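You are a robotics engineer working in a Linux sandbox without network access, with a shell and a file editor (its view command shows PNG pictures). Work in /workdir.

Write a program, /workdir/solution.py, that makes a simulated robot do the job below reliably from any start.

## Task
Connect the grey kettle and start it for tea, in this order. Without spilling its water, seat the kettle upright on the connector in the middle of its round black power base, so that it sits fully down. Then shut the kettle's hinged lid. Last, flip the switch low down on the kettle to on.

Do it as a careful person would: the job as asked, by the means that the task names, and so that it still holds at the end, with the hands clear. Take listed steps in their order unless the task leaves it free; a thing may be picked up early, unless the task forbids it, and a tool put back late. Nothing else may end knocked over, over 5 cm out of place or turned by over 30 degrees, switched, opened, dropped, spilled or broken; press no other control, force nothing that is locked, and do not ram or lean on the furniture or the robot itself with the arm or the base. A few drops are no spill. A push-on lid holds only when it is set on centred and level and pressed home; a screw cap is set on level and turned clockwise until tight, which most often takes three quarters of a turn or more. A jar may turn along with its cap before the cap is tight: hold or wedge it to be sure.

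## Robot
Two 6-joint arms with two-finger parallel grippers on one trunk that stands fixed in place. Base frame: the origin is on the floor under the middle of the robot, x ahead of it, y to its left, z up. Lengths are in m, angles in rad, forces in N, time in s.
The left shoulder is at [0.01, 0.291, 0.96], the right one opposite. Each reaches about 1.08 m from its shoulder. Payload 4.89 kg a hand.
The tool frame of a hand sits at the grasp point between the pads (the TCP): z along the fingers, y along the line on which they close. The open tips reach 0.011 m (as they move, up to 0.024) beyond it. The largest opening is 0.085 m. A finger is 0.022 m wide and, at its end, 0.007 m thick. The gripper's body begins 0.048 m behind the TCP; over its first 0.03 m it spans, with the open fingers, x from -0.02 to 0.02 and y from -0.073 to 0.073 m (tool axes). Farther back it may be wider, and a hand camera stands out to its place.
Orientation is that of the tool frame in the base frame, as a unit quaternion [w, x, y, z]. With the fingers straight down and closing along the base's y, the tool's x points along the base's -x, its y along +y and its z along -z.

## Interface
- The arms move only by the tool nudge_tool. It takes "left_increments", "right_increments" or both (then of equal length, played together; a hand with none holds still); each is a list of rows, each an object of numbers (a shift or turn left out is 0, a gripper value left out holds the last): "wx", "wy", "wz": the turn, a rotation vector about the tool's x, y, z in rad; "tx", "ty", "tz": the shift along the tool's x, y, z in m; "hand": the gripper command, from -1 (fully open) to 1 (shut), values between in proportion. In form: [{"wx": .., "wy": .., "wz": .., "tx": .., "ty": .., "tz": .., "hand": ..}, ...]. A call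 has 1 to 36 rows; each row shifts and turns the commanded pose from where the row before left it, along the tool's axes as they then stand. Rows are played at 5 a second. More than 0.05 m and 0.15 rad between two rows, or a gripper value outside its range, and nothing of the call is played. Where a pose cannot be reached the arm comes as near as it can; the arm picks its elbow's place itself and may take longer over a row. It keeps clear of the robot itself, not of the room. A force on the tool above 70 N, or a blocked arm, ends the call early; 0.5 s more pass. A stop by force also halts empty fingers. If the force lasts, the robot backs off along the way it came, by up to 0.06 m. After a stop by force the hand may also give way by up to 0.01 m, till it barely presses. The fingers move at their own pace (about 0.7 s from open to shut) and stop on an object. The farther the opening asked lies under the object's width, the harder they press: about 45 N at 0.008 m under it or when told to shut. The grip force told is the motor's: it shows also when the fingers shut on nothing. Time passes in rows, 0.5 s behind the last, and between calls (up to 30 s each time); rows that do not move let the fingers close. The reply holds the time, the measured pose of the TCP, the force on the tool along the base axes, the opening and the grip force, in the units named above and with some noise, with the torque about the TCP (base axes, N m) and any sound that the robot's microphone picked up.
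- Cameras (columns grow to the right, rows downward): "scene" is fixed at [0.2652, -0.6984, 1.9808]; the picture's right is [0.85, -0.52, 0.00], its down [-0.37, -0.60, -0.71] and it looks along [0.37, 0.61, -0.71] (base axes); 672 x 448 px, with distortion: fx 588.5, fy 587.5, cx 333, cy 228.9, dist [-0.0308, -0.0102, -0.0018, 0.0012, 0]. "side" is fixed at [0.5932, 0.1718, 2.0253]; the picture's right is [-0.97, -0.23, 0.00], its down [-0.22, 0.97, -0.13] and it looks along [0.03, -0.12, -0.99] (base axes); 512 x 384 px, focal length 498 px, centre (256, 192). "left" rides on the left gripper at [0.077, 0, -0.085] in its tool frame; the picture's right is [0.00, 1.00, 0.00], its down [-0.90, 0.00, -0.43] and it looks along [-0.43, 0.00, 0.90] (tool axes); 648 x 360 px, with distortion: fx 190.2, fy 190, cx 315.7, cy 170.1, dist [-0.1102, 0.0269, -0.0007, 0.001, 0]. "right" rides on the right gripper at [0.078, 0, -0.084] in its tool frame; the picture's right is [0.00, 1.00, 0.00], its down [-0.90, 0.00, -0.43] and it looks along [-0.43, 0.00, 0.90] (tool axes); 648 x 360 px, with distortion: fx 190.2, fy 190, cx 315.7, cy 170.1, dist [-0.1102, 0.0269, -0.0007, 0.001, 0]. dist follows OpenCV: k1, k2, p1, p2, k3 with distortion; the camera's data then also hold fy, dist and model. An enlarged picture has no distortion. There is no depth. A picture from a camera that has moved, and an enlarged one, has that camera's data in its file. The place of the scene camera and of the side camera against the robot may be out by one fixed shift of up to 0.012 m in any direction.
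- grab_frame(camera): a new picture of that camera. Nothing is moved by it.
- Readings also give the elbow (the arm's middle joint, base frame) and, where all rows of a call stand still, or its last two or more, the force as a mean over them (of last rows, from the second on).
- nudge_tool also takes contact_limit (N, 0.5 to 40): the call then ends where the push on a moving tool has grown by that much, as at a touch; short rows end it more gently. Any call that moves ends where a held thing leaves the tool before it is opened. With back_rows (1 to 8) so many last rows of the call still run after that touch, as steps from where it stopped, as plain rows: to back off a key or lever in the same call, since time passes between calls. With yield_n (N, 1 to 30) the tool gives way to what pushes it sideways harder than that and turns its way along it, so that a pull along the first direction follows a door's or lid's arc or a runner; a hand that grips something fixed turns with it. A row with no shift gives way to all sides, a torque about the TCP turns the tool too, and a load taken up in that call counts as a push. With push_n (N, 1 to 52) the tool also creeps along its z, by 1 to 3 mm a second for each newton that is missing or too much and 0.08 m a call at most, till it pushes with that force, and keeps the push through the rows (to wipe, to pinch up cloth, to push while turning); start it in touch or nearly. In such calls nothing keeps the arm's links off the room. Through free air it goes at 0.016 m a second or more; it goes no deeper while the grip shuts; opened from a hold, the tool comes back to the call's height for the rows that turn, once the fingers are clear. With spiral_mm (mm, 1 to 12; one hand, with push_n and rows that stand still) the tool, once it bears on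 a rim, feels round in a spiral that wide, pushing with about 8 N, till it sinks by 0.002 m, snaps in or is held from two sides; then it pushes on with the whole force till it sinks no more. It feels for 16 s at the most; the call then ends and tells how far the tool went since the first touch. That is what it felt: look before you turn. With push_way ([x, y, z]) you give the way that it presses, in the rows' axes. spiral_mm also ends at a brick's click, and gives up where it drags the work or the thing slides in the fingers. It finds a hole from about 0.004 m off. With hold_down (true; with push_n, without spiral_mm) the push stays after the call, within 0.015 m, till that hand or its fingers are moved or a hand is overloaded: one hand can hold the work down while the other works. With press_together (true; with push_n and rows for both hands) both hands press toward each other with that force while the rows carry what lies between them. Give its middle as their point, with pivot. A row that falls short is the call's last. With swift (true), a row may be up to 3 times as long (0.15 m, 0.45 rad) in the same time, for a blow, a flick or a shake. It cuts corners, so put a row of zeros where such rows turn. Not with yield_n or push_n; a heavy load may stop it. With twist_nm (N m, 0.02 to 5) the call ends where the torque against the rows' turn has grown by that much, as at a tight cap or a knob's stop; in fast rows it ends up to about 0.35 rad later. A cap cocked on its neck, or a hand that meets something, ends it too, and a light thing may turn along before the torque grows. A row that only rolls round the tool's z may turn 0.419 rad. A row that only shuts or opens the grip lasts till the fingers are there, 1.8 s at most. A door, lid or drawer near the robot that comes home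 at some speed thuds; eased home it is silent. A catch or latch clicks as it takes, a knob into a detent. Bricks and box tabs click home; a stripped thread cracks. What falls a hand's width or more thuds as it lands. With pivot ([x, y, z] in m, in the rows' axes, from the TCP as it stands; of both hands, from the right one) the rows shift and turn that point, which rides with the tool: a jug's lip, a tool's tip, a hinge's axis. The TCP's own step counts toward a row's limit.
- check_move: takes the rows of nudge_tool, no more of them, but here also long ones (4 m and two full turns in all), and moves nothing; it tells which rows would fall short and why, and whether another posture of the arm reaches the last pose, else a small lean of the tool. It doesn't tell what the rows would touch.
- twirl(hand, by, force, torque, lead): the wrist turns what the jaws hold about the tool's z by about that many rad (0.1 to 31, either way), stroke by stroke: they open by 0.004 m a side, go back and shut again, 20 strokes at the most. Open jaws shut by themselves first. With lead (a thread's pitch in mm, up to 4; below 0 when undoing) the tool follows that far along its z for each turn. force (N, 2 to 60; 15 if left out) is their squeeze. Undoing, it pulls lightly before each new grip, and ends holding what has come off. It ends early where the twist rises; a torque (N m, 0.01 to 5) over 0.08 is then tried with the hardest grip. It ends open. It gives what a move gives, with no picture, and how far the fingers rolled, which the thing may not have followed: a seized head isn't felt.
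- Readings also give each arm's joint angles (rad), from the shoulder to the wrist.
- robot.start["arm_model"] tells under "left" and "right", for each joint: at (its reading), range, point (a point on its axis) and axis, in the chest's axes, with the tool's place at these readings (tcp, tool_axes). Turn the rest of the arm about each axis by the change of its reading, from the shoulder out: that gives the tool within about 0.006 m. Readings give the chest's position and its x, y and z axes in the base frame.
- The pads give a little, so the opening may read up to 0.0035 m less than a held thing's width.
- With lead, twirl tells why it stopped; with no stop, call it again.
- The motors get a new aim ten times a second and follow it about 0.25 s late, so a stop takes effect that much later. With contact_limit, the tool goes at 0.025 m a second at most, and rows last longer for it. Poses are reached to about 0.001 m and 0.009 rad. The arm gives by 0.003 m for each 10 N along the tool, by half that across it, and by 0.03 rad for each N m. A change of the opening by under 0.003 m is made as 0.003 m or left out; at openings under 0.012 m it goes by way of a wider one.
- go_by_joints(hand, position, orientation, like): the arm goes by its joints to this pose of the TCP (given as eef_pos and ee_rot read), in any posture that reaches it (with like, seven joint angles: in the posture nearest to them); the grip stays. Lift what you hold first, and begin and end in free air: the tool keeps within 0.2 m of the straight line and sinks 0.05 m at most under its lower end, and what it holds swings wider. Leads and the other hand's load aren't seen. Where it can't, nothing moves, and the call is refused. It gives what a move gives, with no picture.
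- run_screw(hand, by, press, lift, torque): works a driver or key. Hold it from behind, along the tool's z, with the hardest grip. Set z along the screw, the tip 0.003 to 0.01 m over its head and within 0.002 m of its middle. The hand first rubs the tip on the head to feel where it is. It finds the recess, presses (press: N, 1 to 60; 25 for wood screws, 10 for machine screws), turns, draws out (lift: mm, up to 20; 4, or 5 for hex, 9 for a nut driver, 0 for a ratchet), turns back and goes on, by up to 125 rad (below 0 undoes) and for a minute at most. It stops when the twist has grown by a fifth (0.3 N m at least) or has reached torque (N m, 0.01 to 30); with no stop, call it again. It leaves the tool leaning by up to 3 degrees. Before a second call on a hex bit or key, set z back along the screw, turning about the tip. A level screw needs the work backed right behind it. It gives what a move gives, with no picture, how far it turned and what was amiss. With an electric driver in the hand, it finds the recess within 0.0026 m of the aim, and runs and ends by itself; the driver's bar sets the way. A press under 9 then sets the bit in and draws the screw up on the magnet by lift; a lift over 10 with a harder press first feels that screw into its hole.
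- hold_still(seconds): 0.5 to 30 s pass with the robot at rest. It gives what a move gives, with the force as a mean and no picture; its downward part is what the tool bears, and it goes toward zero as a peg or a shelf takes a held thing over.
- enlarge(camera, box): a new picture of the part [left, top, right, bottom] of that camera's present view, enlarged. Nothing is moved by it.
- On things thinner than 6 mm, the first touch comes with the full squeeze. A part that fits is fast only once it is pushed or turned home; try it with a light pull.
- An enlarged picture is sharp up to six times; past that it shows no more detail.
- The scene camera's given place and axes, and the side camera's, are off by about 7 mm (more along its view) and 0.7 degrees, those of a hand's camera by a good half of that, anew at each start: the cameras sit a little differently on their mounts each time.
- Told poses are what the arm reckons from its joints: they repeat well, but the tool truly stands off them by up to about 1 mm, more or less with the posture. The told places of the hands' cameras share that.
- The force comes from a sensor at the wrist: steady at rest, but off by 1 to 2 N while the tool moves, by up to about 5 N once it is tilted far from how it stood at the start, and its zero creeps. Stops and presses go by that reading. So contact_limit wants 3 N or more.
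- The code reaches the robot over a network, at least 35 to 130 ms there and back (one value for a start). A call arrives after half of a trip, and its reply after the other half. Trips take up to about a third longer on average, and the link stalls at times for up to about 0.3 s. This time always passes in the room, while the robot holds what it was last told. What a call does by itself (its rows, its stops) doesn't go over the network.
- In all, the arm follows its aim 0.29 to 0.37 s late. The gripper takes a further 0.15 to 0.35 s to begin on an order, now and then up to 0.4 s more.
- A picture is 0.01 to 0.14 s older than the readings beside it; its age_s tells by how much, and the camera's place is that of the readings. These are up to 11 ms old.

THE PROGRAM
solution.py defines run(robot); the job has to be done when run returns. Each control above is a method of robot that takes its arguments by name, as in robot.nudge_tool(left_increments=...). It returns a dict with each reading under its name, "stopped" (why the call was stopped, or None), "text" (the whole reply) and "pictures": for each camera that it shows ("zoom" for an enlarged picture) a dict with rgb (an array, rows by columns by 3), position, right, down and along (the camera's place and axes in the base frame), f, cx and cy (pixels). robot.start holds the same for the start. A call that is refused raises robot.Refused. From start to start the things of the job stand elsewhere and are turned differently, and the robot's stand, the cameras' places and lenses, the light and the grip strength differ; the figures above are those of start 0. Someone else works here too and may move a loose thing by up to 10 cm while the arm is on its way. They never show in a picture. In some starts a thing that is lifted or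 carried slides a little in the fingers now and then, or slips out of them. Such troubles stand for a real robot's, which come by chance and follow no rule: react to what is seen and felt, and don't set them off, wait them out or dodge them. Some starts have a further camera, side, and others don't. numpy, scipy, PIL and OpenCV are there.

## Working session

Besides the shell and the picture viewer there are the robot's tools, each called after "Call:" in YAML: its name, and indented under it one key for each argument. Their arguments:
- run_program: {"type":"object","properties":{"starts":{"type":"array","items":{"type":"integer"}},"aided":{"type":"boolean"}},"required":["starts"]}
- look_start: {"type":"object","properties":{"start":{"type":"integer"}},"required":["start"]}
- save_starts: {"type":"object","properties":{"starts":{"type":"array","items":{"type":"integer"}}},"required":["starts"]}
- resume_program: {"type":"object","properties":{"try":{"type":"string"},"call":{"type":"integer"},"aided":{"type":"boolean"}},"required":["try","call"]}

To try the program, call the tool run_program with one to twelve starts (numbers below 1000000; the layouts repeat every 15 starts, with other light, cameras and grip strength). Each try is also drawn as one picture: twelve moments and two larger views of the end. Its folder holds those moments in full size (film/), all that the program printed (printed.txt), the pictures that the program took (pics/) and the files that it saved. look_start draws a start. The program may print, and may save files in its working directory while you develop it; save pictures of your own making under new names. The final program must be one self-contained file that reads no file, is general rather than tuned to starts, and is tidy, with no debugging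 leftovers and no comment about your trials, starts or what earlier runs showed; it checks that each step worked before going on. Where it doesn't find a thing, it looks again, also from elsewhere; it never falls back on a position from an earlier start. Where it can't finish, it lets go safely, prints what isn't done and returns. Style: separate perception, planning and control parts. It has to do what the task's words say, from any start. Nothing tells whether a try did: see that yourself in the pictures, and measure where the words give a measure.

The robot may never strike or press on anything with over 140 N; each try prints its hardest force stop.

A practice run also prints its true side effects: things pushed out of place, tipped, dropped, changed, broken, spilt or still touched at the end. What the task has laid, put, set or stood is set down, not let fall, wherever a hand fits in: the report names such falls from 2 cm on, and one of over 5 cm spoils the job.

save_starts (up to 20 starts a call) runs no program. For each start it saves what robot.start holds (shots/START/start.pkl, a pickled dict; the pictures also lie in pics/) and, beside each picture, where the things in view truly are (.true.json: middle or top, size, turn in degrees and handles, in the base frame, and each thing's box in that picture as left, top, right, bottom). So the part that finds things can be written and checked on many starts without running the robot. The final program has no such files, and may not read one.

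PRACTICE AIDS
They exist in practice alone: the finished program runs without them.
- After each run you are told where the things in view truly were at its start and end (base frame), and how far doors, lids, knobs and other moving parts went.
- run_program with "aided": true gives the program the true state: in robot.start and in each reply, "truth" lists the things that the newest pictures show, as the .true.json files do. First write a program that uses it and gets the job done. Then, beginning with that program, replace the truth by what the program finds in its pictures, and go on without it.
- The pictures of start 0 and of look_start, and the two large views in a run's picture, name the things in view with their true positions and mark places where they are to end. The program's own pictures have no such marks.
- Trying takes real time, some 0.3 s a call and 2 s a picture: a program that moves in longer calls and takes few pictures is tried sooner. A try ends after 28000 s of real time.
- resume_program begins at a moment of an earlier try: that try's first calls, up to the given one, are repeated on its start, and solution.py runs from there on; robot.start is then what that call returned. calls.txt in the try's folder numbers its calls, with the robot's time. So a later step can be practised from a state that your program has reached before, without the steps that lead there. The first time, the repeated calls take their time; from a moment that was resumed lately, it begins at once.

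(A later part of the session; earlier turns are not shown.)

```bash
cd /workdir && cat src/e_job.py src/z_dev.py t_plan.py
```

```text
# ------------------------------------------------------------------------------------------------
# The job
# ------------------------------------------------------------------------------------------------

# Places for the left hand to look from: TCP (x, y, height over the worktop), heading, tilt, roll.
FRONT_STATIONS = [((0.34, 0.10, 0.48), 0, 18, 0), ((0.45, 0.22, 0.48), -60, 20, 0), ((0.40, 0.03, 0.44), 45, 30, 0)]
LANE_STATIONS = [((0.66, 0.20, 0.44), 0, 20, 0), ((0.60, 0.20, 0.44), 0, 28, 80)]
OTHER_STATIONS = [((0.52, 0.05, 0.46), 20, 35, 0), ((0.42, 0.05, 0.48), -40, 15, 0), ((0.55, 0.26, 0.46), -10, 25, 0)]


class Setback(Exception):
    """A step did not work. The hands are free and high up, so it can be tried again."""


def station(position, heading, tilt, roll):
    return leaning(np.add(position, WORKTOP * UP), rad(heading), rad(tilt), rad(roll))


class Job:
    def __init__(self, robot):
        self.left, self.right = Arm(robot, "left"), Arm(robot, "right")
        self.eye = Eye(robot, self.left)
        self.room = self.lane = self.base = self.kettle = None
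        self.held = None  # while the kettle hangs on the hand: its pose in the tool's frame
        self.empty_force = None

    # Looking

    def views_from(self, stations):
        self.left.set_wrist(flipped=False)
        views = []
        for place in stations:
            self.left.swing(station(*place), rad(place[1] - place[3]))
            views.append(self.eye.look())
        return views

    def park(self, arm):
        y = -0.5 if arm is self.right else min(0.32, self.room.wall - 0.25)
        arm.swing(leaning((0.3, y, WORKTOP + 0.46), 0.0, 0.0), 0.0)

    def survey(self):
        """Calibrate the camera, measure the worktop's edges and take a first look for the kettle."""
        self.park(self.right)
        views = self.views_from(LANE_STATIONS + FRONT_STATIONS[::-1])
        self.eye.mount, agreeing = calibrate(views)
        if agreeing < 80:
            views = self.views_from(OTHER_STATIONS) + views
            self.eye.mount, agreeing = calibrate(views)
        self.room = next(filter(None, map(measure_room, views[::-1])), None)
        if agreeing < 30 or self.room is None:
            raise Setback("the worktop was not made out")
        kettle, quality = search_kettle(views[-3:])
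        self.kettle = kettle if quality > GOOD_FIT else None

    def find_kettle(self):
        for stations in (FRONT_STATIONS, OTHER_STATIONS):
            views = self.views_from(stations)
            kettle, quality = search_kettle(views)
            if quality < GOOD_FIT or kettle[X] > self.room.front + 0.25:
                kettle, quality = fit(KETTLE, kettle, FLOATING, views, (0.02, 0.014, 0.010, 0.006, 0.004, 0.0025))
            if quality > GOOD_FIT:
                return kettle
        raise Setback("the kettle was not found")

    def find_base(self):
        for stations in (LANE_STATIONS, OTHER_STATIONS):
            base, _ = search_base(self.views_from(stations))
            position, axes = facing(base[:3], rad(27), 0.5)
            self.left.move((np.r_[position[:2], max(position[Z], WORKTOP + 0.39)], axes))
            base, quality = fit(BASE, base, (X, Y), [self.eye.look(BASE, base)])
            if quality > GOOD_FIT:
                self.base, self.lane = base, measure_lane(self.eye.look(), base)
                return
        raise Setback("the power base was not found")

    def check_kettle(self, expected):
        """Measure the kettle again from where the hand is. Returns whether it is about there."""
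        kettle, quality = track_kettle([self.eye.look(KETTLE, expected)], expected)
        self.kettle = kettle if quality > GOOD_FIT else None
        return self.kettle is not None

    def inspect(self):
        """Measure the kettle in the lane, with its tilt and its lid, from high and from low."""
        self.left.set_wrist(flipped=False)
        expected, views = self.kettle, []
        for tilt, distance in ((35, 0.50), (58, 0.46)):
            self.left.move(facing(on_kettle(expected, 0.13 * UP), rad(tilt), distance))
            views.append(self.eye.look(KETTLE, expected))
        kettle, quality = track_kettle(views, expected, FLOATING + (LID,))
        self.kettle = kettle if quality > GOOD_FIT else None
        if self.kettle is None:
            raise Setback("the kettle is not where it was put")
        return views

    # Turning the kettle where it stands

    def turn_kettle(self):
        goal = parking_place(self.kettle, self.room)
        for arm in (self.left, self.right):
            reach = Reach(arm.shoulder, self.room)
            if plan_turn(self.kettle, goal, reach):
                break
        else:
            raise Setback("the kettle's handle is out of reach")
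        self.left.set_wrist(flipped=False)
        if arm is self.right:
            self.park(self.left)
        try:
            self.pinch_and_turn(arm, reach, goal)
        finally:
            if arm is self.right:
                self.kettle = None
                self.park(arm)

    def pinch_and_turn(self, arm, reach, goal):
        def confirm():
            seen = self.kettle
            if arm is self.left and not (self.check_kettle(seen) and apart(self.kettle, seen) < 0.015):
                raise Setback("the kettle has moved")

        turn = plan_turn(self.kettle, goal, reach)
        hover = pinching(self.kettle, turn.descent, HIGH_HOVER, HOVER_OUT)
        arm.swing(hover, turn.descent)
        arm.grip(0.056)
        confirm()
        way_in = [hover] + orbit(self.kettle, turn)
        try:
            if not arm.move(*way_in[1:], speed=0.12):
                raise Setback("the hand was stopped on its way to the handle")
            confirm()
            self.pinch(arm, turn)
        except Setback:
            self.kettle = None
            arm.move(*way_in[::-1], speed=0.12, opening=0.056)
            raise
        offset = arm.pose[0] - pinching(self.kettle, turn.start)[0]
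        stroke = [shifted(pose, offset * (1 - i / 8) * (i < 8)) for i, pose in enumerate(turn_stroke(self.kettle, goal, turn))]
        turned = arm.play(stroke, touch=25)
        arm.grip(0.056)
        outward = -HOVER_OUT * arm.pose[1][:, 2] * [1, 1, 0] / np.sin(rad(18))
        arm.move(shifted(arm.pose, LOW_HOVER * UP + outward), shifted(arm.pose, HIGH_HOVER * UP + outward), speed=0.12)
        self.kettle = None
        if turned and arm is self.left:
            self.check_kettle(goal)

    def pinch(self, arm, turn):
        position = pinching(self.kettle, self.kettle[YAW] + np.pi)[0]
        pose = position, pinching(self.kettle, turn.start)[1]
        if not (arm.move(shifted(pose, 0.045 * UP)) and arm.move(pose, touch=6)):
            raise Setback("the fingers met something over the handle")
        arm.grip(0.0)
        if not 0.015 < arm.opening < 0.034:
            arm.grip(0.056)
            raise Setback("the fingers missed the handle")

    # Carrying the kettle

    def hook(self, in_lane):
        """Put a finger through the handle and lift the kettle to carrying height."""
        arm = self.left
        arm.set_wrist(flipped=True)
        arm.grip(LOOSE.opening)
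        if in_lane:
            way_in = way_out(self.kettle)[::-1]
            arrived = arm.move(*way_in, speed=0.12)
        else:
            before = hooking(self.kettle, LOOSE, back=0.11)
            way_in = [(np.r_[before[0][:2], TRAVEL_HEIGHT], before[1]), before]
            arrived = (arm.move(*way_in, speed=0.15) and self.check_kettle(self.kettle)
                       and arm.move(hooking(self.kettle, LOOSE, back=0.045), exact=True))
        kettle, self.kettle = self.kettle, None
        if not (arrived and arm.move(hooking(kettle, LOOSE), exact=True, touch=5)):
            arm.move(*way_in[::-1], speed=0.1)
            raise Setback("the finger did not get through the handle")
        arm.rest()
        self.empty_force = arm.force
        arm.move(hooking(kettle, SNUG), speed=0.03, opening=SNUG.opening)
        self.kettle, self.held = kettle, compose(inverse(arm.pose), pose_of(kettle))
        arm.move(shifted(arm.aim, (max(CARRY_HEIGHT - kettle[Z], 0.01) + 0.006) * UP), speed=0.03)
        self.check_hold()

    def hanging(self):
        return state_of(compose(self.left.pose, self.held), self.kettle[LID])

    def check_hold(self):
        """Make sure that the hand bears the kettle, and measure how it hangs."""
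        self.left.rest(1.0)
        if self.empty_force[2] - self.left.force[2] < 6:
            self.let_go()
            raise Setback("the kettle is not on the hand")
        expected = self.hanging()
        kettle, quality = fit(KETTLE, expected, FLOATING, [self.eye.look(KETTLE, expected)], (0.005, 0.003, 0.002, 0.0015))
        if quality > GOOD_FIT:
            self.held = compose(inverse(self.left.pose), pose_of(kettle))

    def carry_to(self, state, **options):
        return self.left.move(compose(pose_of(state), inverse(self.held)), exact=True, **options)

    def carry_along(self, route):
        """Returns how many of the route's states were reached."""
        for done, state in enumerate(route):
            arrived = self.carry_to(state, speed=0.05, touch=12)
            self.check_hold()
            if not arrived:
                return done
        return len(route)

    def lower(self, floor):
        """Lower the kettle till it starts to rest. Returns the height of its foot there."""
        state = self.hanging()
        state[Z] = floor - 0.008
        self.carry_to(state, speed=0.012, touch=5)
        return self.hanging()[Z]

    def lower_into_dish(self, goal):
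        over = np.r_[goal[:2], WORKTOP + BASE_HEIGHT + 0.006, goal[3:]]
        for _ in range(4):
            self.carry_to(over, speed=0.02, touch=12)
            self.check_hold()
            if apart(self.hanging(), over) < 0.0012 and tilt_of(self.hanging()) < rad(0.5):
                break
        return abs(self.lower(SEAT) - SEAT) < 0.0035

    def let_go(self):
        """Take the finger out of the handle of the resting kettle and go up."""
        kettle, self.held = self.hanging(), None
        for _ in range(3):
            if self.left.move(hooking(kettle, LOOSE), speed=0.02, opening=LOOSE.opening):
                break
        clear, *rest = way_out(kettle)
        self.left.move(clear, speed=0.04)
        self.left.move(*rest, speed=0.15)
        self.kettle = None
        return kettle

    def put_back(self, route):
        """Carry the kettle back along its route and stand it on the worktop."""
        self.carry_to(np.r_[self.hanging()[:2], CARRY_HEIGHT, self.hanging()[3:]], speed=0.03)
        self.carry_along(route[::-1])
        self.lower(WORKTOP)
        self.let_go()

    def carry_to_base(self):
        self.find_base()
        goal = upright(self.base[X], self.base[Y], SEAT, seating_yaw(self.base, self.lane))
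        self.hook(in_lane=False)
        route = carry_route(self.kettle, goal)
        done = self.carry_along(route)
        if done < len(route) or not self.lower_into_dish(goal):
            self.put_back(route[:max(done, 1)])
            raise Setback("the kettle did not go down into the base")
        self.kettle = self.let_go()
        self.inspect()

    def carry_off_base(self):
        start = self.kettle
        self.hook(in_lane=True)
        self.put_back(carry_route(parking_place(start, self.room), start))

    # The three steps; each returns whether its result was seen, and is repeated if it was not

    def seat_kettle(self):
        if self.room is None:
            self.survey()
        if self.kettle is None:
            self.kettle = self.find_kettle()
        if self.base is not None and apart(self.kettle, self.base) < 0.13:
            self.inspect()
            if not is_seated(self.kettle, self.base):
                self.carry_off_base()
        elif abs(wrap(self.kettle[YAW] - pickup_yaw(self.kettle[Y]))) > rad(18):
            self.turn_kettle()
        else:
            self.carry_to_base()
        return self.kettle is not None and self.base is not None and is_seated(self.kettle, self.base)

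    def shut_lid(self, force):
        arm, tilt = self.left, rad(52)
        arm.grip(0.0)
        if self.kettle is None:
            self.kettle = self.find_kettle()
            self.inspect()
        if self.kettle[LID] > rad(20):
            knob, outward = knob_top(self.kettle), unit(self.kettle[YAW])
            before = touching(knob + 0.03 * outward, 0.0, tilt)
            arm.move(before)
            arm.move(shifted(before, -0.075 * outward), touch=12)
            arm.rest(1.5)
            arm.move(shifted(before, 0.03 * UP))
            self.inspect()
        if self.kettle[LID] < rad(20):
            knob = touching(knob_top(self.kettle), 0.0, tilt)
            arm.move(shifted(knob, 0.05 * UP), shifted(knob, 0.008 * UP))
            arm.move(shifted(knob, -0.018 * UP), speed=0.007, touch=force)
            arm.move(shifted(knob, 0.05 * UP), speed=0.1)
            self.inspect()
        return lid_is_shut(self.kettle)

    def switch_on(self, force):
        arm = self.left
        if self.kettle is None:
            self.kettle = self.find_kettle()
            self.inspect()
        heading = np.clip(wrap(self.kettle[YAW] + SWITCH_BEARING + np.pi), rad(-8), rad(20))
        paddle = touching(paddle_top(self.kettle), heading, rad(32))
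        above = shifted(paddle, [-0.06, 0.0, 0.26])
        arm.move(above, shifted(paddle, 0.05 * UP), shifted(paddle, 0.012 * UP), speed=0.15)
        arm.move(shifted(paddle, -(0.008 + 0.0002 * force) * UP), speed=0.01, touch=force)
        arm.move(shifted(paddle, 0.05 * UP), above, speed=0.15)
        return any([lamp_is_lit(view, self.kettle) for view in self.inspect()])

    def clear_hands(self):
        if self.held is not None:
            self.lower(WORKTOP)
            self.let_go()
        if not self.left.flipped:
            self.left.swing(POINTING[0], 0.0)


def attempt(tries):
    """Run the tries in turn till one reports success."""
    for one_try in tries:
        try:
            if one_try():
                return True
        except Setback as setback:
            print("Setback:", setback)
    return False


def run(robot):
    job = Job(robot)
    steps = [("seat the kettle on its base", [job.seat_kettle] * 12),
             ("shut the lid", [lambda force=force: job.shut_lid(force) for force in (20, 30, 40, 40)]),
             ("switch the kettle on", [lambda force=force: job.switch_on(force) for force in (18, 24, 32)])]
    try:
        while steps and attempt(steps[0][1]):
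            steps.pop(0)
    except robot.Refused as refusal:
        print("The robot refused a move:", refusal)
    job.clear_hands()
    print("Not done: " + "; ".join(name for name, _ in steps) if steps else "The kettle is seated, shut and on.")


# ---- dev wrapper
import pickle, time
_run = run
def run(robot):
    TT = {}; DATA = []; clock = [0.0]
    def tk():
        if 'kettle' not in TT: return None
        A=[[0.0315,0,0.098],[0.1248,0,0.113]];B=[TT['kettle']['centre'],TT['kettle']['handles'][0]]
        if 'kettle lid' in TT: A.append([0.0615,0,0.199]);B.append(TT['kettle lid']['pivot'])
        if 'kettle switch' in TT: A.append([0.036,-0.0624,0.022]);B.append(TT['kettle switch']['pivot'])
        A=np.array(A);B=np.array(B)
        R=yawed(rad(TT['kettle']['yaw'])) if len(A)<3 else Rotation.align_vectors(B-B.mean(0),A-A.mean(0))[0].as_matrix()
        return state_of((B.mean(0)-R@A.mean(0),R),rad(TT.get('kettle lid',{}).get('now',82)))
    def fs(s): return 'None' if s is None else '[%.1f %.1f %.1f|%.1f %.1f %.1f|%.1f]'%(*(s[:3]*1e3),*np.degrees([wrap(s[3]),*s[4:]]))
    def err(s): 
        t=tk(); return '' if s is None or t is None else ' err'+fs(s-t)
    log=open('log.txt','w')
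    def P(*a): print('%5.1f'%clock[0],*a,file=log,flush=True)
    class R:
        Refused=robot.Refused; start=robot.start
        def __getattr__(s,n):
            def f(**k):
                r=getattr(robot,n)(**k); clock[0]=r.get('t',clock[0])
                new={t['name']:t for t in r.get('truth',[])}
                if 'kettle' in new: TT.pop('kettle lid',0); TT.pop('kettle switch',0)
                TT.update(new)
                if r.get('stopped'): P('   stop:',r['stopped'][:110],'F',r.get('left_contact_force'))
                for l in r['text'].split('\n'):
                    if any(w in l for w in('sound','short','heard','click','thud')): P('   text:',l[:160])
                return r
            return f
    G=globals()
    _look=Eye.look
    def look(s,*a):
        v=_look(s,*a); DATA.append(dict(pic=dict(rgb=v.rgb.astype(np.uint8),position=v.told_origin,right=v.told_axes[0],down=v.told_axes[1],along=v.told_axes[2],f=v.f,cx=v.centre[0],cy=v.centre[1]),tool=v.tool,opening=s.arm.opening,mount=s.mount,truth=tk(),tag=stack[-1],t=clock[0],expect=a[1] if a else None,base=TT.get('kettle base',{}).get('centre'))); v.n=len(DATA)-1; return v
    Eye.look=look; stack=['']; depth=[0]
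    def wrapf(n,show):
        f=G[n]
        def g(*a,**k):
            depth[0]+=1; r=f(*a,**k); depth[0]-=1
            if not depth[0]: P('  ',n,show(r,a))
            return r
        G[n]=g
    kq=lambda r,a:fs(r[0])+' q%.2f'%r[1]+err(r[0])+' #%d'%(len(DATA)-1)
    bq=lambda r,a:'%s q%.2f err %s'%((r[0][:2]*1e3).round(1),r[1],((r[0][:2]-TT['kettle base']['centre'][:2])*1e3).round(1) if 'kettle base' in TT else '')
    wrapf('search_kettle',kq); wrapf('track_kettle',kq); wrapf('search_base',bq); wrapf('fit',lambda r,a:bq(r,a) if a[0] is BASE else kq(r,a))
    wrapf('calibrate',lambda r,a:'%s n%d'%((r[0]*1e3).round(1),r[1])); wrapf('measure_room',lambda r,a:np.round(r,3) if r else r); wrapf('measure_lane',lambda r,a:np.round(r,3))
    wrapf('seating_yaw',lambda r,a:np.degrees(r).round()); wrapf('plan_turn',lambda r,a:r and np.degrees(r).round()); wrapf('lamp_is_lit',lambda r,a:r)
    for n in [n for n in vars(Job) if not n.startswith('_') and n not in('hanging','carry_to','views_from')]:
        def mk(n,f):
            def g(s,*a,**k):
                stack.append(n)
                if n not in('check_hold','check_kettle'): P(n)
                if n=='check_hold' and tk() is not None: s.left.rest(); P('     blind',err(s.hanging()))
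                try: r=f(s,*a,**k)
                except Setback as e: P('   !!',n,e); raise
                finally: stack.pop()
                if n=='lower': P('   foot',round(r,4),'true',fs(tk()),'F',s.left.force)
                if n=='let_go': P('   left at',fs(tk()))
                if n=='pinch': P('   width',a[0].opening)
                return r
            return g
        setattr(Job,n,mk(n,getattr(Job,n)))
    try: _run(R())
    finally: pickle.dump(DATA,open('data.pkl','wb'))cat: t_plan.py: No such file or directory
```

```bash
cd /workdir/src && ls -la . ../dev && cat mk.sh && cat a_head.py b_see.py
```

```text
.:
total 128
drwxr-xr-x 2 agent agent  4096 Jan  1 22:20 .
drwxr-xr-x 9 agent agent  4096 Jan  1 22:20 ..
-rw-r--r-- 1 agent agent  2798 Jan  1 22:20 a_head.py
-rw-r--r-- 1 agent agent 18568 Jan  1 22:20 b_see.py
-rw-r--r-- 1 agent agent  6792 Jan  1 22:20 c_plan.py
-rw-r--r-- 1 agent agent 49159 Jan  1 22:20 core.py
-rw-r--r-- 1 agent agent  6098 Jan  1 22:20 d_ctl.py
-rw-r--r-- 1 agent agent 14903 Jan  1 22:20 e_job.py
-rwxr-xr-x 1 agent agent   188 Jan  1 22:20 mk.sh
-rw-r--r-- 1 agent agent  1685 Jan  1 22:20 t_plan.py
-rw-r--r-- 1 agent agent  3925 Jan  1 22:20 z_dev.py

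../dev:
total 96
drwxr-xr-x 2 agent agent  4096 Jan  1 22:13 .
drwxr-xr-x 9 agent agent  4096 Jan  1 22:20 ..
-rw-r--r-- 1 agent agent   487 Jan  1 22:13 S.pkl
-rw-r--r-- 1 agent agent  1245 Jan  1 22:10 base.py
-rw-r--r-- 1 agent agent  2915 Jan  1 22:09 cal.py
-rw-r--r-- 1 agent agent  1442 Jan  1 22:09 calib.pkl
-rw-r--r-- 1 agent agent   265 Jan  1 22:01 ds.py
-rw-r--r-- 1 agent agent   708 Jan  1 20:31 e1.py
-rw-r--r-- 1 agent agent  2100 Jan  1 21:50 e2.py
-rw-r--r-- 1 agent agent   826 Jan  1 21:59 e3.py
-rw-r--r-- 1 agent agent  4659 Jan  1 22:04 e4.py
-rw-r--r-- 1 agent agent  8237 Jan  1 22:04 lib.py
-rw-r--r-- 1 agent agent   621 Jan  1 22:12 p_head.py
-rw-r--r-- 1 agent agent 13182 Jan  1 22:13 p_see.py
-rw-r--r-- 1 agent agent  1226 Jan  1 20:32 rect.py
-rw-r--r-- 1 agent agent  1990 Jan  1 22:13 shape.py
-rw-r--r-- 1 agent agent  1725 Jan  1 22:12 t1.py
-rw-r--r-- 1 agent agent   369 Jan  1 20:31 tri.py
#!/bin/sh
cd /workdir/src; cat a_head.py b_see.py c_plan.py d_ctl.py e_job.py > core.py
if [ "$1" = final ]; then cp core.py ../solution.py; else cat core.py z_dev.py > ../solution.py; fi
"""Seat the kettle on its power base, shut its lid and switch it on.

The left hand's camera calibrates itself on the worktop's grain and then finds the kettle and the
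base by fitting their outlines. The kettle is turned where it stands till its handle suits the arm.
It is carried with one finger hooked through the handle and the other braced outside it, so that it
hangs upright. Shut fingertips then work the lid and the switch. Every step is checked by sight or
by force and is repeated if it did not work.

A pose is a pair (position, 3 x 3 axes) in the robot's base frame. The kettle's own frame has its
origin under the middle of its foot, x toward the handle and z up.
"""
import itertools
from collections import namedtuple

import cv2
import numpy as np
from scipy.ndimage import map_coordinates
from scipy.optimize import least_squares
from scipy.spatial.transform import Rotation

rad = np.radians
UP = np.array([0.0, 0.0, 1.0])

WORKTOP = 0.900
BASE_RADIUS, BASE_HEIGHT = 0.0895, 0.023
SEAT = WORKTOP + 0.016  # the floor of the base's dish
HINGE = np.array([0.0615, 0.0, 0.199])
KNOB = np.array([-0.074, 0.0, 0.026])  # its top, from the hinge of the shut lid
LID_OPEN = rad(82)
SWITCH_BEARING = rad(-60)
FULL_OPENING = 0.0852

# A thing's state is an array of these; the base uses the first three.
X, Y, Z, YAW, TILT_X, TILT_Y, LID = range(7)
STANDING = (X, Y, YAW)
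FLOATING = (X, Y, Z, YAW, TILT_X, TILT_Y)


def rotation(vector):
    return cv2.Rodrigues(np.asarray(vector, float))[0]


def rotation_vector(matrix):
    return Rotation.from_matrix(matrix).as_rotvec()


def yawed(angle):
    return rotation(angle * UP)


def unit(angle):
    return np.array([np.cos(angle), np.sin(angle), 0.0])


def wrap(angle):
    return (angle + np.pi) % (2 * np.pi) - np.pi


def compose(outer, inner):
    return outer[0] + outer[1] @ inner[0], outer[1] @ inner[1]


def inverse(pose):
    return -pose[1].T @ pose[0], pose[1].T


def shifted(pose, shift):
    return pose[0] + shift, pose[1]


def upright(x, y, z, yaw=0.0, lid=LID_OPEN):
    return np.array([x, y, z, yaw, 0.0, 0.0, lid])


def pose_of(state):
    return state[:3].copy(), rotation([state[TILT_X], state[TILT_Y], 0]) @ yawed(state[YAW])


def state_of(pose, lid):
    yaw = np.arctan2(pose[1][1, 0], pose[1][0, 0])
    return np.r_[pose[0], yaw, rotation_vector(pose[1] @ yawed(-yaw))[:2], lid]


def tilt_of(state):
    return np.hypot(state[TILT_X], state[TILT_Y])


def apart(a, b):
    return np.hypot(a[X] - b[X], a[Y] - b[Y])


def on_kettle(state, point):
    foot, axes = pose_of(state)
    return foot + axes @ point


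def knob_top(state):
    return on_kettle(state, HINGE + rotation([0, state[LID], 0]) @ KNOB)


def paddle_top(state):
    return on_kettle(state, 0.113 * unit(SWITCH_BEARING) + 0.026 * UP)


# ------------------------------------------------------------------------------------------------
# Perception
# ------------------------------------------------------------------------------------------------

BLACK, GREY, UNKNOWN, HIDDEN = range(4)
GOOD_FIT = 0.55

Room = namedtuple("Room", "front wall")  # x of the worktop's front edge, y of the wall on the left
Lane = namedtuple("Lane", "left right")  # y of the appliances on either side of the base


class View:
    """An enlarged picture from a hand's camera, with the tool's pose and opening at that time."""

    def __init__(self, picture, tool, opening, mount):
        self.rgb = np.asarray(picture["rgb"], np.float32)
        self.grey = self.rgb.mean(axis=2)
        self.soft = cv2.GaussianBlur(np.log(self.grey + 8), (0, 0), 1.5)
        self.sharp = cv2.GaussianBlur(np.sqrt(self.grey + 4), (0, 0), 0.8)
        self.told_origin = np.array(picture["position"], float)
        self.told_axes = np.array([picture[name] for name in ("right", "down", "along")], float)
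        self.f, self.centre = picture["f"], np.array([picture["cx"], picture["cy"]])
        self.tool = tool
        self.correct(mount)
        self.fingers = self.finger_mask(opening)

    def correct(self, mount):
        """Allow for the camera's mounting error: a shift and a turn in the tool's axes."""
        self.origin = self.told_origin + self.tool[1] @ mount[:3]
        self.axes = self.told_axes @ rotation(self.tool[1] @ mount[3:]).T

    def depth(self, points):
        return np.maximum((points - self.origin) @ self.axes[2], 0.01)

    def project(self, points):
        return self.centre + self.f * ((points - self.origin) @ self.axes[:2].T) / self.depth(points)[..., None]

    def on_worktop(self, pixels):
        rays = (pixels - self.centre) / self.f @ self.axes[:2] + self.axes[2]
        return self.origin + rays * ((WORKTOP - self.origin[2]) / rays[:, 2:])

    def finger_mask(self, opening):
        mask = np.zeros(self.grey.shape, np.uint8)
        boxes = [((-0.03, 0.021), (-0.2, 0.2), (-0.07, -0.02))]
        for side in (-1, 1):
            across = side * (opening / 2 + np.array([-0.002, 0.012]))
            boxes.append(((-0.013, 0.013), across, (-0.03, 0.026 - 0.12 * opening)))
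        for box in boxes:
            corners = self.tool[0] + np.array(list(itertools.product(*box))) @ self.tool[1].T
            cv2.fillConvexPoly(mask, cv2.convexHull(self.project(corners).astype(np.int32)), 1)
        return mask > 0

    def from_above(self, xs, ys, height):
        """The brightness on a level grid (rows go with y), NaN where the view doesn't show it."""
        points = np.stack(np.broadcast_arrays(xs[None, :], ys[:, None], height), axis=-1)
        return sample(np.where(self.fingers, np.nan, self.grey), self.project(points), outside=np.nan)

    def dark_limit(self):
        return 0.35 * np.percentile(self.grey, 92)


def sample(image, pixels, outside=None, order=1):
    border = {"mode": "nearest"} if outside is None else {"cval": outside}
    return map_coordinates(image, [pixels[..., 1] - 0.5, pixels[..., 0] - 0.5], order=order, **border)


def peak_offset(before, at, after):
    return np.clip(0.5 * (before - after) / np.minimum(before - 2 * at + after, -1e-6), -1, 1)


def grain_matches(views, reach):
    """Places on the worktop that two views both show: (view, pixels, other view, pixels)."""
    cell, half = 0.002, 20
    xs, ys = np.arange(0.3, 1.2, cell), np.arange(-0.45, 0.65, cell)
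    search = int(reach / cell)
    grains, usable = [], []
    for view in views:
        top = view.from_above(xs, ys, WORKTOP)
        dark = top < view.dark_limit()
        level = np.log(np.where(dark, top, view.dark_limit()) + 10).astype(np.float32)
        grains.append(cv2.GaussianBlur(level, (0, 0), 1.2) - cv2.GaussianBlur(level, (0, 0), 6))
        usable.append(cv2.erode(dark.astype(np.uint8), np.ones((2 * half + 1,) * 2)))
    matches, edge = [], half + search
    for a, b in itertools.combinations(range(len(views)), 2):
        pairs = []
        for i, j in itertools.product(range(edge, len(ys) - edge, 15), range(edge, len(xs) - edge, 15)):
            if not (usable[a][i, j] and usable[b][i, j]):
                continue
            score = cv2.matchTemplate(grains[b][i - edge:i + edge + 1, j - edge:j + edge + 1],
                                      grains[a][i - half:i + half + 1, j - half:j + half + 1], cv2.TM_CCOEFF_NORMED)
            v, u = np.unravel_index(score.argmax(), score.shape)
            if score[v, u] > 0.55 and 0 < min(u, v) and max(u, v) < 2 * search:
                slip = [u - search + peak_offset(*score[v, u - 1:u + 2]),
                        v - search + peak_offset(*score[v - 1:v + 2, u]), 0]
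                here = np.array([xs[j], ys[i], WORKTOP])
                pairs.append((here, here + cell * np.array(slip)))
        if pairs:
            pairs = np.array(pairs)
            matches.append((views[a], views[a].project(pairs[:, 0]), views[b], views[b].project(pairs[:, 1])))
    return matches


def calibrate(views):
    """The mounting error that makes the views agree on the worktop, and how many places agree."""
    mount, spread = np.zeros(6), np.repeat([0.004, 0.007], 3)

    def misses(trial):
        for view in views:
            view.correct(trial)
        gaps = [(a.on_worktop(in_a) - b.on_worktop(in_b))[:, :2].ravel() / 0.001 for a, in_a, b, in_b in matches]
        return np.concatenate(gaps + [trial / spread])

    matches = []
    misses(mount)
    for reach in (0.024, 0.008):
        matches = grain_matches(views, reach)
        mount = least_squares(misses, mount, loss="soft_l1", f_scale=0.7, x_scale=0.005).x
        gaps = misses(mount)[:-6].reshape(-1, 2)
    return mount, int(np.sum(np.linalg.norm(gaps, axis=1) < 1.5))


def measure_room(view):
    """Where the dark worktop ends at the front and on the left, or None."""
    xs, ys = np.arange(0.26, 0.8, 0.004), np.arange(-0.2, 0.9, 0.004)
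    dark = view.from_above(xs, ys, WORKTOP) < view.dark_limit()
    inside = xs[dark[ys < 0.45].mean(axis=0) > 0.5]
    if not len(inside):
        return None
    beside = ys[dark[:, (xs > inside[0] + 0.02) & (xs < inside[0] + 0.2)].mean(axis=1) > 0.6]
    return Room(inside[0], beside[-1]) if len(beside) else None


def measure_lane(view, base):
    """How near the bright appliances come to the base on either side. Narrow glare is left out."""
    xs = base[X] + np.arange(-0.08, 0.04, 0.004)
    gaps = np.arange(0.06, 0.34, 0.002)
    edges = []
    for side, shell_foot in ((1, 0.02), (-1, 0.05)):
        bright = view.from_above(xs, base[Y] + side * gaps, WORKTOP + shell_foot) > view.dark_limit()
        solid = cv2.morphologyEx(bright.astype(np.uint8), cv2.MORPH_OPEN, np.ones((3, 15), np.uint8),
                                 borderType=cv2.BORDER_CONSTANT, borderValue=0)
        blocked = gaps[solid.any(axis=1) & (gaps >= BASE_RADIUS)]
        edges.append(base[Y] + side * (blocked[0] if len(blocked) else gaps[-1]))
    return Lane(*edges)


def lamp_is_lit(view, kettle):
    """Whether the switch's paddle shows a bright spot in a blue glow."""
    patch = sample_patch(view, paddle_top(kettle) - 0.008 * UP, 0.02)
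    glow = cv2.GaussianBlur(patch[..., 2] - patch[..., 0], (0, 0), 2)
    return bool(patch[..., 2].max() > 120 and glow.max() > 25)


def sample_patch(view, point, half):
    size = 2 * int(half * view.f / view.depth(point)) + 1
    return cv2.getRectSubPix(view.rgb, (size, size), tuple(map(float, view.project(point))))


def ring(radius, height, count=48):
    angles = np.linspace(0, 2 * np.pi, count, endpoint=False)
    return np.c_[radius * np.cos(angles), radius * np.sin(angles), np.full(count, height)]


def tube(line, radius):
    """Convex lengths of a round tube along a line of (x, z) points."""
    line = np.insert(np.array(line), 1, 0.0, axis=1)
    along = np.gradient(line, axis=0)
    across = np.cross(along / np.linalg.norm(along, axis=1)[:, None], [0, 1, 0])
    sections = [point + ring(radius, 0, 16)[:, :2] @ [normal, [0, 1, 0]] for point, normal in zip(line, across)]
    return [np.vstack(pair) for pair in zip(sections, sections[1:])]


class KettleModel:
    """The kettle as convex pieces. A bare one has only those that look the same from all sides."""

    ground, first_edged = UNKNOWN, 1  # the black foot makes no edge on the black worktop

    def __init__(self, bare=False):
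        def wall(degrees, z, inset=0.0):
            return (np.interp(z, (0.028, 0.195), (0.0789, 0.0607)) - inset) * unit(rad(degrees)) + z * UP

        def lip(reach, inset):
            return [(-reach, -0.004, 0.195), (-reach, 0.004, 0.195), wall(155, 0.195, inset), wall(205, 0.195, inset)]

        foot = np.vstack([ring(0.074, 0.001), ring(0.074, 0.016)])
        cone = np.vstack([ring(0.079, 0.016), ring(0.0789, 0.028), ring(0.0607, 0.195)])
        mouth = ring(0.0551, 0.195)
        if bare:
            self.body, self.fittings, self.lid = [(BLACK, foot), (GREY, cone), (BLACK, mouth)], [], []
        else:
            spout = np.array(lip(0.0812, 0.0) + [wall(180, 0.15)])
            self.body = [(BLACK, foot), (GREY, cone), (GREY, spout), (BLACK, mouth), (BLACK, np.array(lip(0.078, 0.003)))]
            handle = tube([(0.0615, 0.178), (0.0916, 0.180), (0.1066, 0.177), (0.1176, 0.168), (0.1231, 0.154),
                           (0.1281, 0.080), (0.1256, 0.065), (0.1166, 0.053), (0.1046, 0.047), (0.077, 0.041)], 0.0112)
            gauge = np.array([wall(degrees, z) for degrees in (-112, -92) for z in (0.044, 0.144)])
            paddle = np.array(list(itertools.product((0.098, 0.125), (-0.012, 0.012), (0.020, 0.026))))
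            self.fittings = handle + [gauge, paddle @ yawed(SWITCH_BEARING).T]
            dome = np.vstack([ring(0.0586, 0.0), ring(0.035, 0.0074), ring(0.01, 0.0104, 8), ring(0.053, -0.0066)])
            dome[:, 0] = np.maximum(dome[:, 0] - 0.060, -0.100)
            self.lid = [dome, KNOB + np.vstack([ring(0.013, -0.006, 16), ring(0.0104, 0.0, 16)])]
        self.tones = [tone for tone, _ in self.body] + [BLACK] * (len(self.fittings) + len(self.lid))

    def pieces(self, state):
        foot, axes = pose_of(state)
        swing = rotation([0, state[LID], 0])
        own = [piece for _, piece in self.body] + self.fittings + [HINGE + piece @ swing.T for piece in self.lid]
        return [foot + piece @ axes.T for piece in own]

    def back_to_front(self, pieces, view):
        distance = [apart(piece.mean(axis=0), view.origin) for piece in pieces]
        fittings = range(len(self.body), len(self.body) + len(self.fittings))
        behind = [i for i in fittings if distance[i] > distance[1]]
        return behind + [i for i in range(len(pieces)) if i not in behind]


class BaseModel:
    """The base's rim, which is a little lighter than what lies round it."""

    tones, ground, first_edged = [GREY], BLACK, 0

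    def pieces(self, state):
        return [state[:3] + ring(BASE_RADIUS, BASE_HEIGHT, 96)]

    def back_to_front(self, pieces, view):
        return [0]


KETTLE, BARE_KETTLE, BASE = KettleModel(), KettleModel(bare=True), BaseModel()


class Outline:
    """The edges that a model shows in a view, as points that are tied to the model's vertices.

    A point's sign tells whether the inside is the lighter side (1), the darker (-1) or either (0)."""

    def __init__(self, model, state, view, spacing):
        pieces = model.pieces(state)
        starts = np.cumsum([0] + [len(piece) for piece in pieces])
        vertices = np.vstack(pieces)
        pixels = view.project(vertices)
        step = spacing * view.f / view.depth(vertices).mean()
        background, hidden = len(pieces), len(pieces) + 1
        owner = np.full(view.grey.shape, background, np.uint8)
        found = []
        for i in model.back_to_front(pieces, view):
            corners = pixels[starts[i]:starts[i + 1]].astype(np.float32)
            a = starts[i] + cv2.convexHull(corners, returnPoints=False)[:, 0]
            b = np.roll(a, -1)
            cv2.fillConvexPoly(owner, np.round((pixels[a] - 0.5) * 16).astype(np.int32), i, shift=4)
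            length = np.r_[0, np.cumsum(np.linalg.norm(pixels[b] - pixels[a], axis=1))]
            place = np.interp(np.arange(step / 2, length[-1] - 1e-6, step), length, np.arange(len(length)))
            side = place.astype(int)
            found.append(np.c_[a[side], b[side], np.full(len(side), i), place - side])
        owner[view.fingers] = hidden
        found = np.vstack(found)
        (a, b, piece), share = found[:, :3].T.astype(int), found[:, 3:]
        along = pixels[b] - pixels[a]
        normals = along[:, ::-1] * [1, -1] / np.linalg.norm(along, axis=1)[:, None]
        inner, outer = (sample(owner, pixels[a] + share * along + s * normals, hidden, 0) for s in (-1.5, 1.5))
        tones = np.array(model.tones + [model.ground, HIDDEN])
        keep = (inner == piece) & (piece >= model.first_edged) & (tones[outer] != tones[piece]) & (outer != hidden)
        self.sign = np.where(tones[outer] == UNKNOWN, 0, tones[piece] - tones[outer])[keep]
        self.a, self.b, self.share, self.normals = a[keep], b[keep], share[keep], normals[keep]
        self.view = view
        self.points = self.placed(vertices)
        self.scale = view.f / view.depth(self.points)

    def placed(self, vertices):
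        return vertices[self.a] * (1 - self.share) + vertices[self.b] * self.share

    def evidence(self, shifts, reach):
        """For each shift of the model, the summed contrast across its edges, 1 a point at most."""
        pixels = self.view.project(self.points + shifts[:, None])
        across = self.normals * np.maximum(reach * self.scale, 1.5)[:, None]
        drop = np.tanh((sample(self.view.soft, pixels - across) - sample(self.view.soft, pixels + across)) / 0.35)
        return np.where(self.sign == 0, np.abs(drop) - 0.25, self.sign * drop).sum(axis=1)

    def nearest_edges(self, reach):
        """For each point, the best edge within reach across the outline: its pixel and its weight."""
        count = int(np.ceil(2 * max(2.0, reach * np.median(self.scale))))
        steps = np.arange(-count - 2, count + 3) / 2
        pixels = self.view.project(self.points)
        profile = sample(self.view.sharp, pixels[:, None] + steps[:, None] * self.normals[:, None])
        drop = profile[:, :-2] - profile[:, 2:]
        drop = np.where(self.sign[:, None] == 0, np.abs(drop), self.sign[:, None] * drop)
        before, at, after, steps = drop[:, :-2], drop[:, 1:-1], drop[:, 2:], steps[2:-2]
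        peaks = np.where((at > before) & (at >= after), at, 0)
        best = np.arange(len(pixels)), np.argmax(peaks * np.exp(-(2 * steps / count) ** 2), axis=1)
        offset = steps[best[1]] + peak_offset(before[best], at[best], after[best]) / 2
        return pixels + offset[:, None] * self.normals, np.clip((peaks[best] - 0.08) / 0.3, 0, 1)


def fit(model, state, free, views, reaches=(0.010, 0.006, 0.004, 0.0025)):
    """Move the free parts of a state till the model's outline lies on the pictures' edges.

    Returns the state and the share of the outline that lies on an edge."""
    state, free = np.array(state, float), list(free)

    def misses(values):
        state[free] = values
        vertices = np.vstack(model.pieces(state))
        return np.concatenate([((o.view.project(o.placed(vertices)) - pixels) * o.normals).sum(axis=1) / o.scale
                               for o, (pixels, _) in zip(outlines, edges)])

    for reach in reaches:
        outlines = [o for o in (Outline(model, state, view, 0.003) for view in views) if len(o.points) > 40]
        if not outlines:
            return state, 0.0
        edges = [o.nearest_edges(reach) for o in outlines]
        weight, start = np.concatenate([w for _, w in edges]), state[free]
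        best = least_squares(lambda values: np.r_[weight * misses(values), 0.003 * (values - start)] / 0.001,
                             start, loss="cauchy", f_scale=250 * reach, x_scale=0.01, max_nfev=10).x
        left_over = misses(best)
    return state, float(np.mean((np.abs(left_over) < 0.0015) & (weight > 0.1)))


def best_shift(model, state, views, half, step):
    """The score and the state of the level shift, within a square, that suits the views best."""
    line = np.arange(-half, half + 1e-6, step)
    shifts = np.array([(x, y, 0.0) for x in line for y in line])
    outlines = [Outline(model, state, view, 0.008) for view in views]
    score = sum(o.evidence(shifts, 0.6 * step) for o in outlines) / (sum(len(o.points) for o in outlines) + 30)
    return score.max(), np.r_[state[:3] + shifts[score.argmax()], state[3:]]


def best_fit(model, guesses, free, views):
    """Fit the best few of the scored guesses and return the best result."""
    leading = sorted(guesses, key=lambda guess: -guess[0])[:3]
    return max((fit(model, state, free, views) for _, state in leading), key=lambda result: result[1])


def scan(model, views, xs, ys):
    """Scored guesses at a round model's place on the worktop, one for each tile of the area."""
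    tile = 0.08
    return [best_shift(model, upright(x, y, WORKTOP), views, tile / 2, tile / 10)
            for x in np.arange(*xs, tile) for y in np.arange(*ys, tile)]


def search_base(views):
    return best_fit(BASE, scan(BASE, views, (0.5, 1.2), (-0.1, 0.5)), (X, Y), views)


def search_kettle(views):
    """The kettle anywhere on the worktop, with any yaw, its lid open or down."""
    places = sorted(scan(BARE_KETTLE, views, (0.4, 1.15), (-0.3, 0.5)), key=lambda guess: -guess[0])[:3]
    guesses = [best_shift(KETTLE, upright(*place[:3], yaw, lid), views, 0.012, 0.006)
               for _, place in places for yaw in np.arange(-np.pi, np.pi, rad(12)) for lid in (LID_OPEN, 0.0)]
    return best_fit(KETTLE, guesses, STANDING, views)


def track_kettle(views, expected, free=STANDING):
    """The kettle within a few centimetres and degrees of where it is expected."""
    guesses = []
    for turn, lid in itertools.product(rad(np.arange(-24, 25, 8)), (LID_OPEN, 0.0)):
        state = expected.copy()
        state[YAW] += turn
        state[LID] = lid
        guesses.append(best_shift(KETTLE, state, views, 0.03, 0.005))
    return best_fit(KETTLE, guesses, free, views)


def is_seated(kettle, base):
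    return apart(kettle, base) < 0.0075 and abs(kettle[Z] - SEAT) < 0.0035 and tilt_of(kettle) < rad(1.1)


def lid_is_shut(kettle):
    """An unlatched lid rests about three degrees open."""
    return kettle[LID] < rad(1.4)
```

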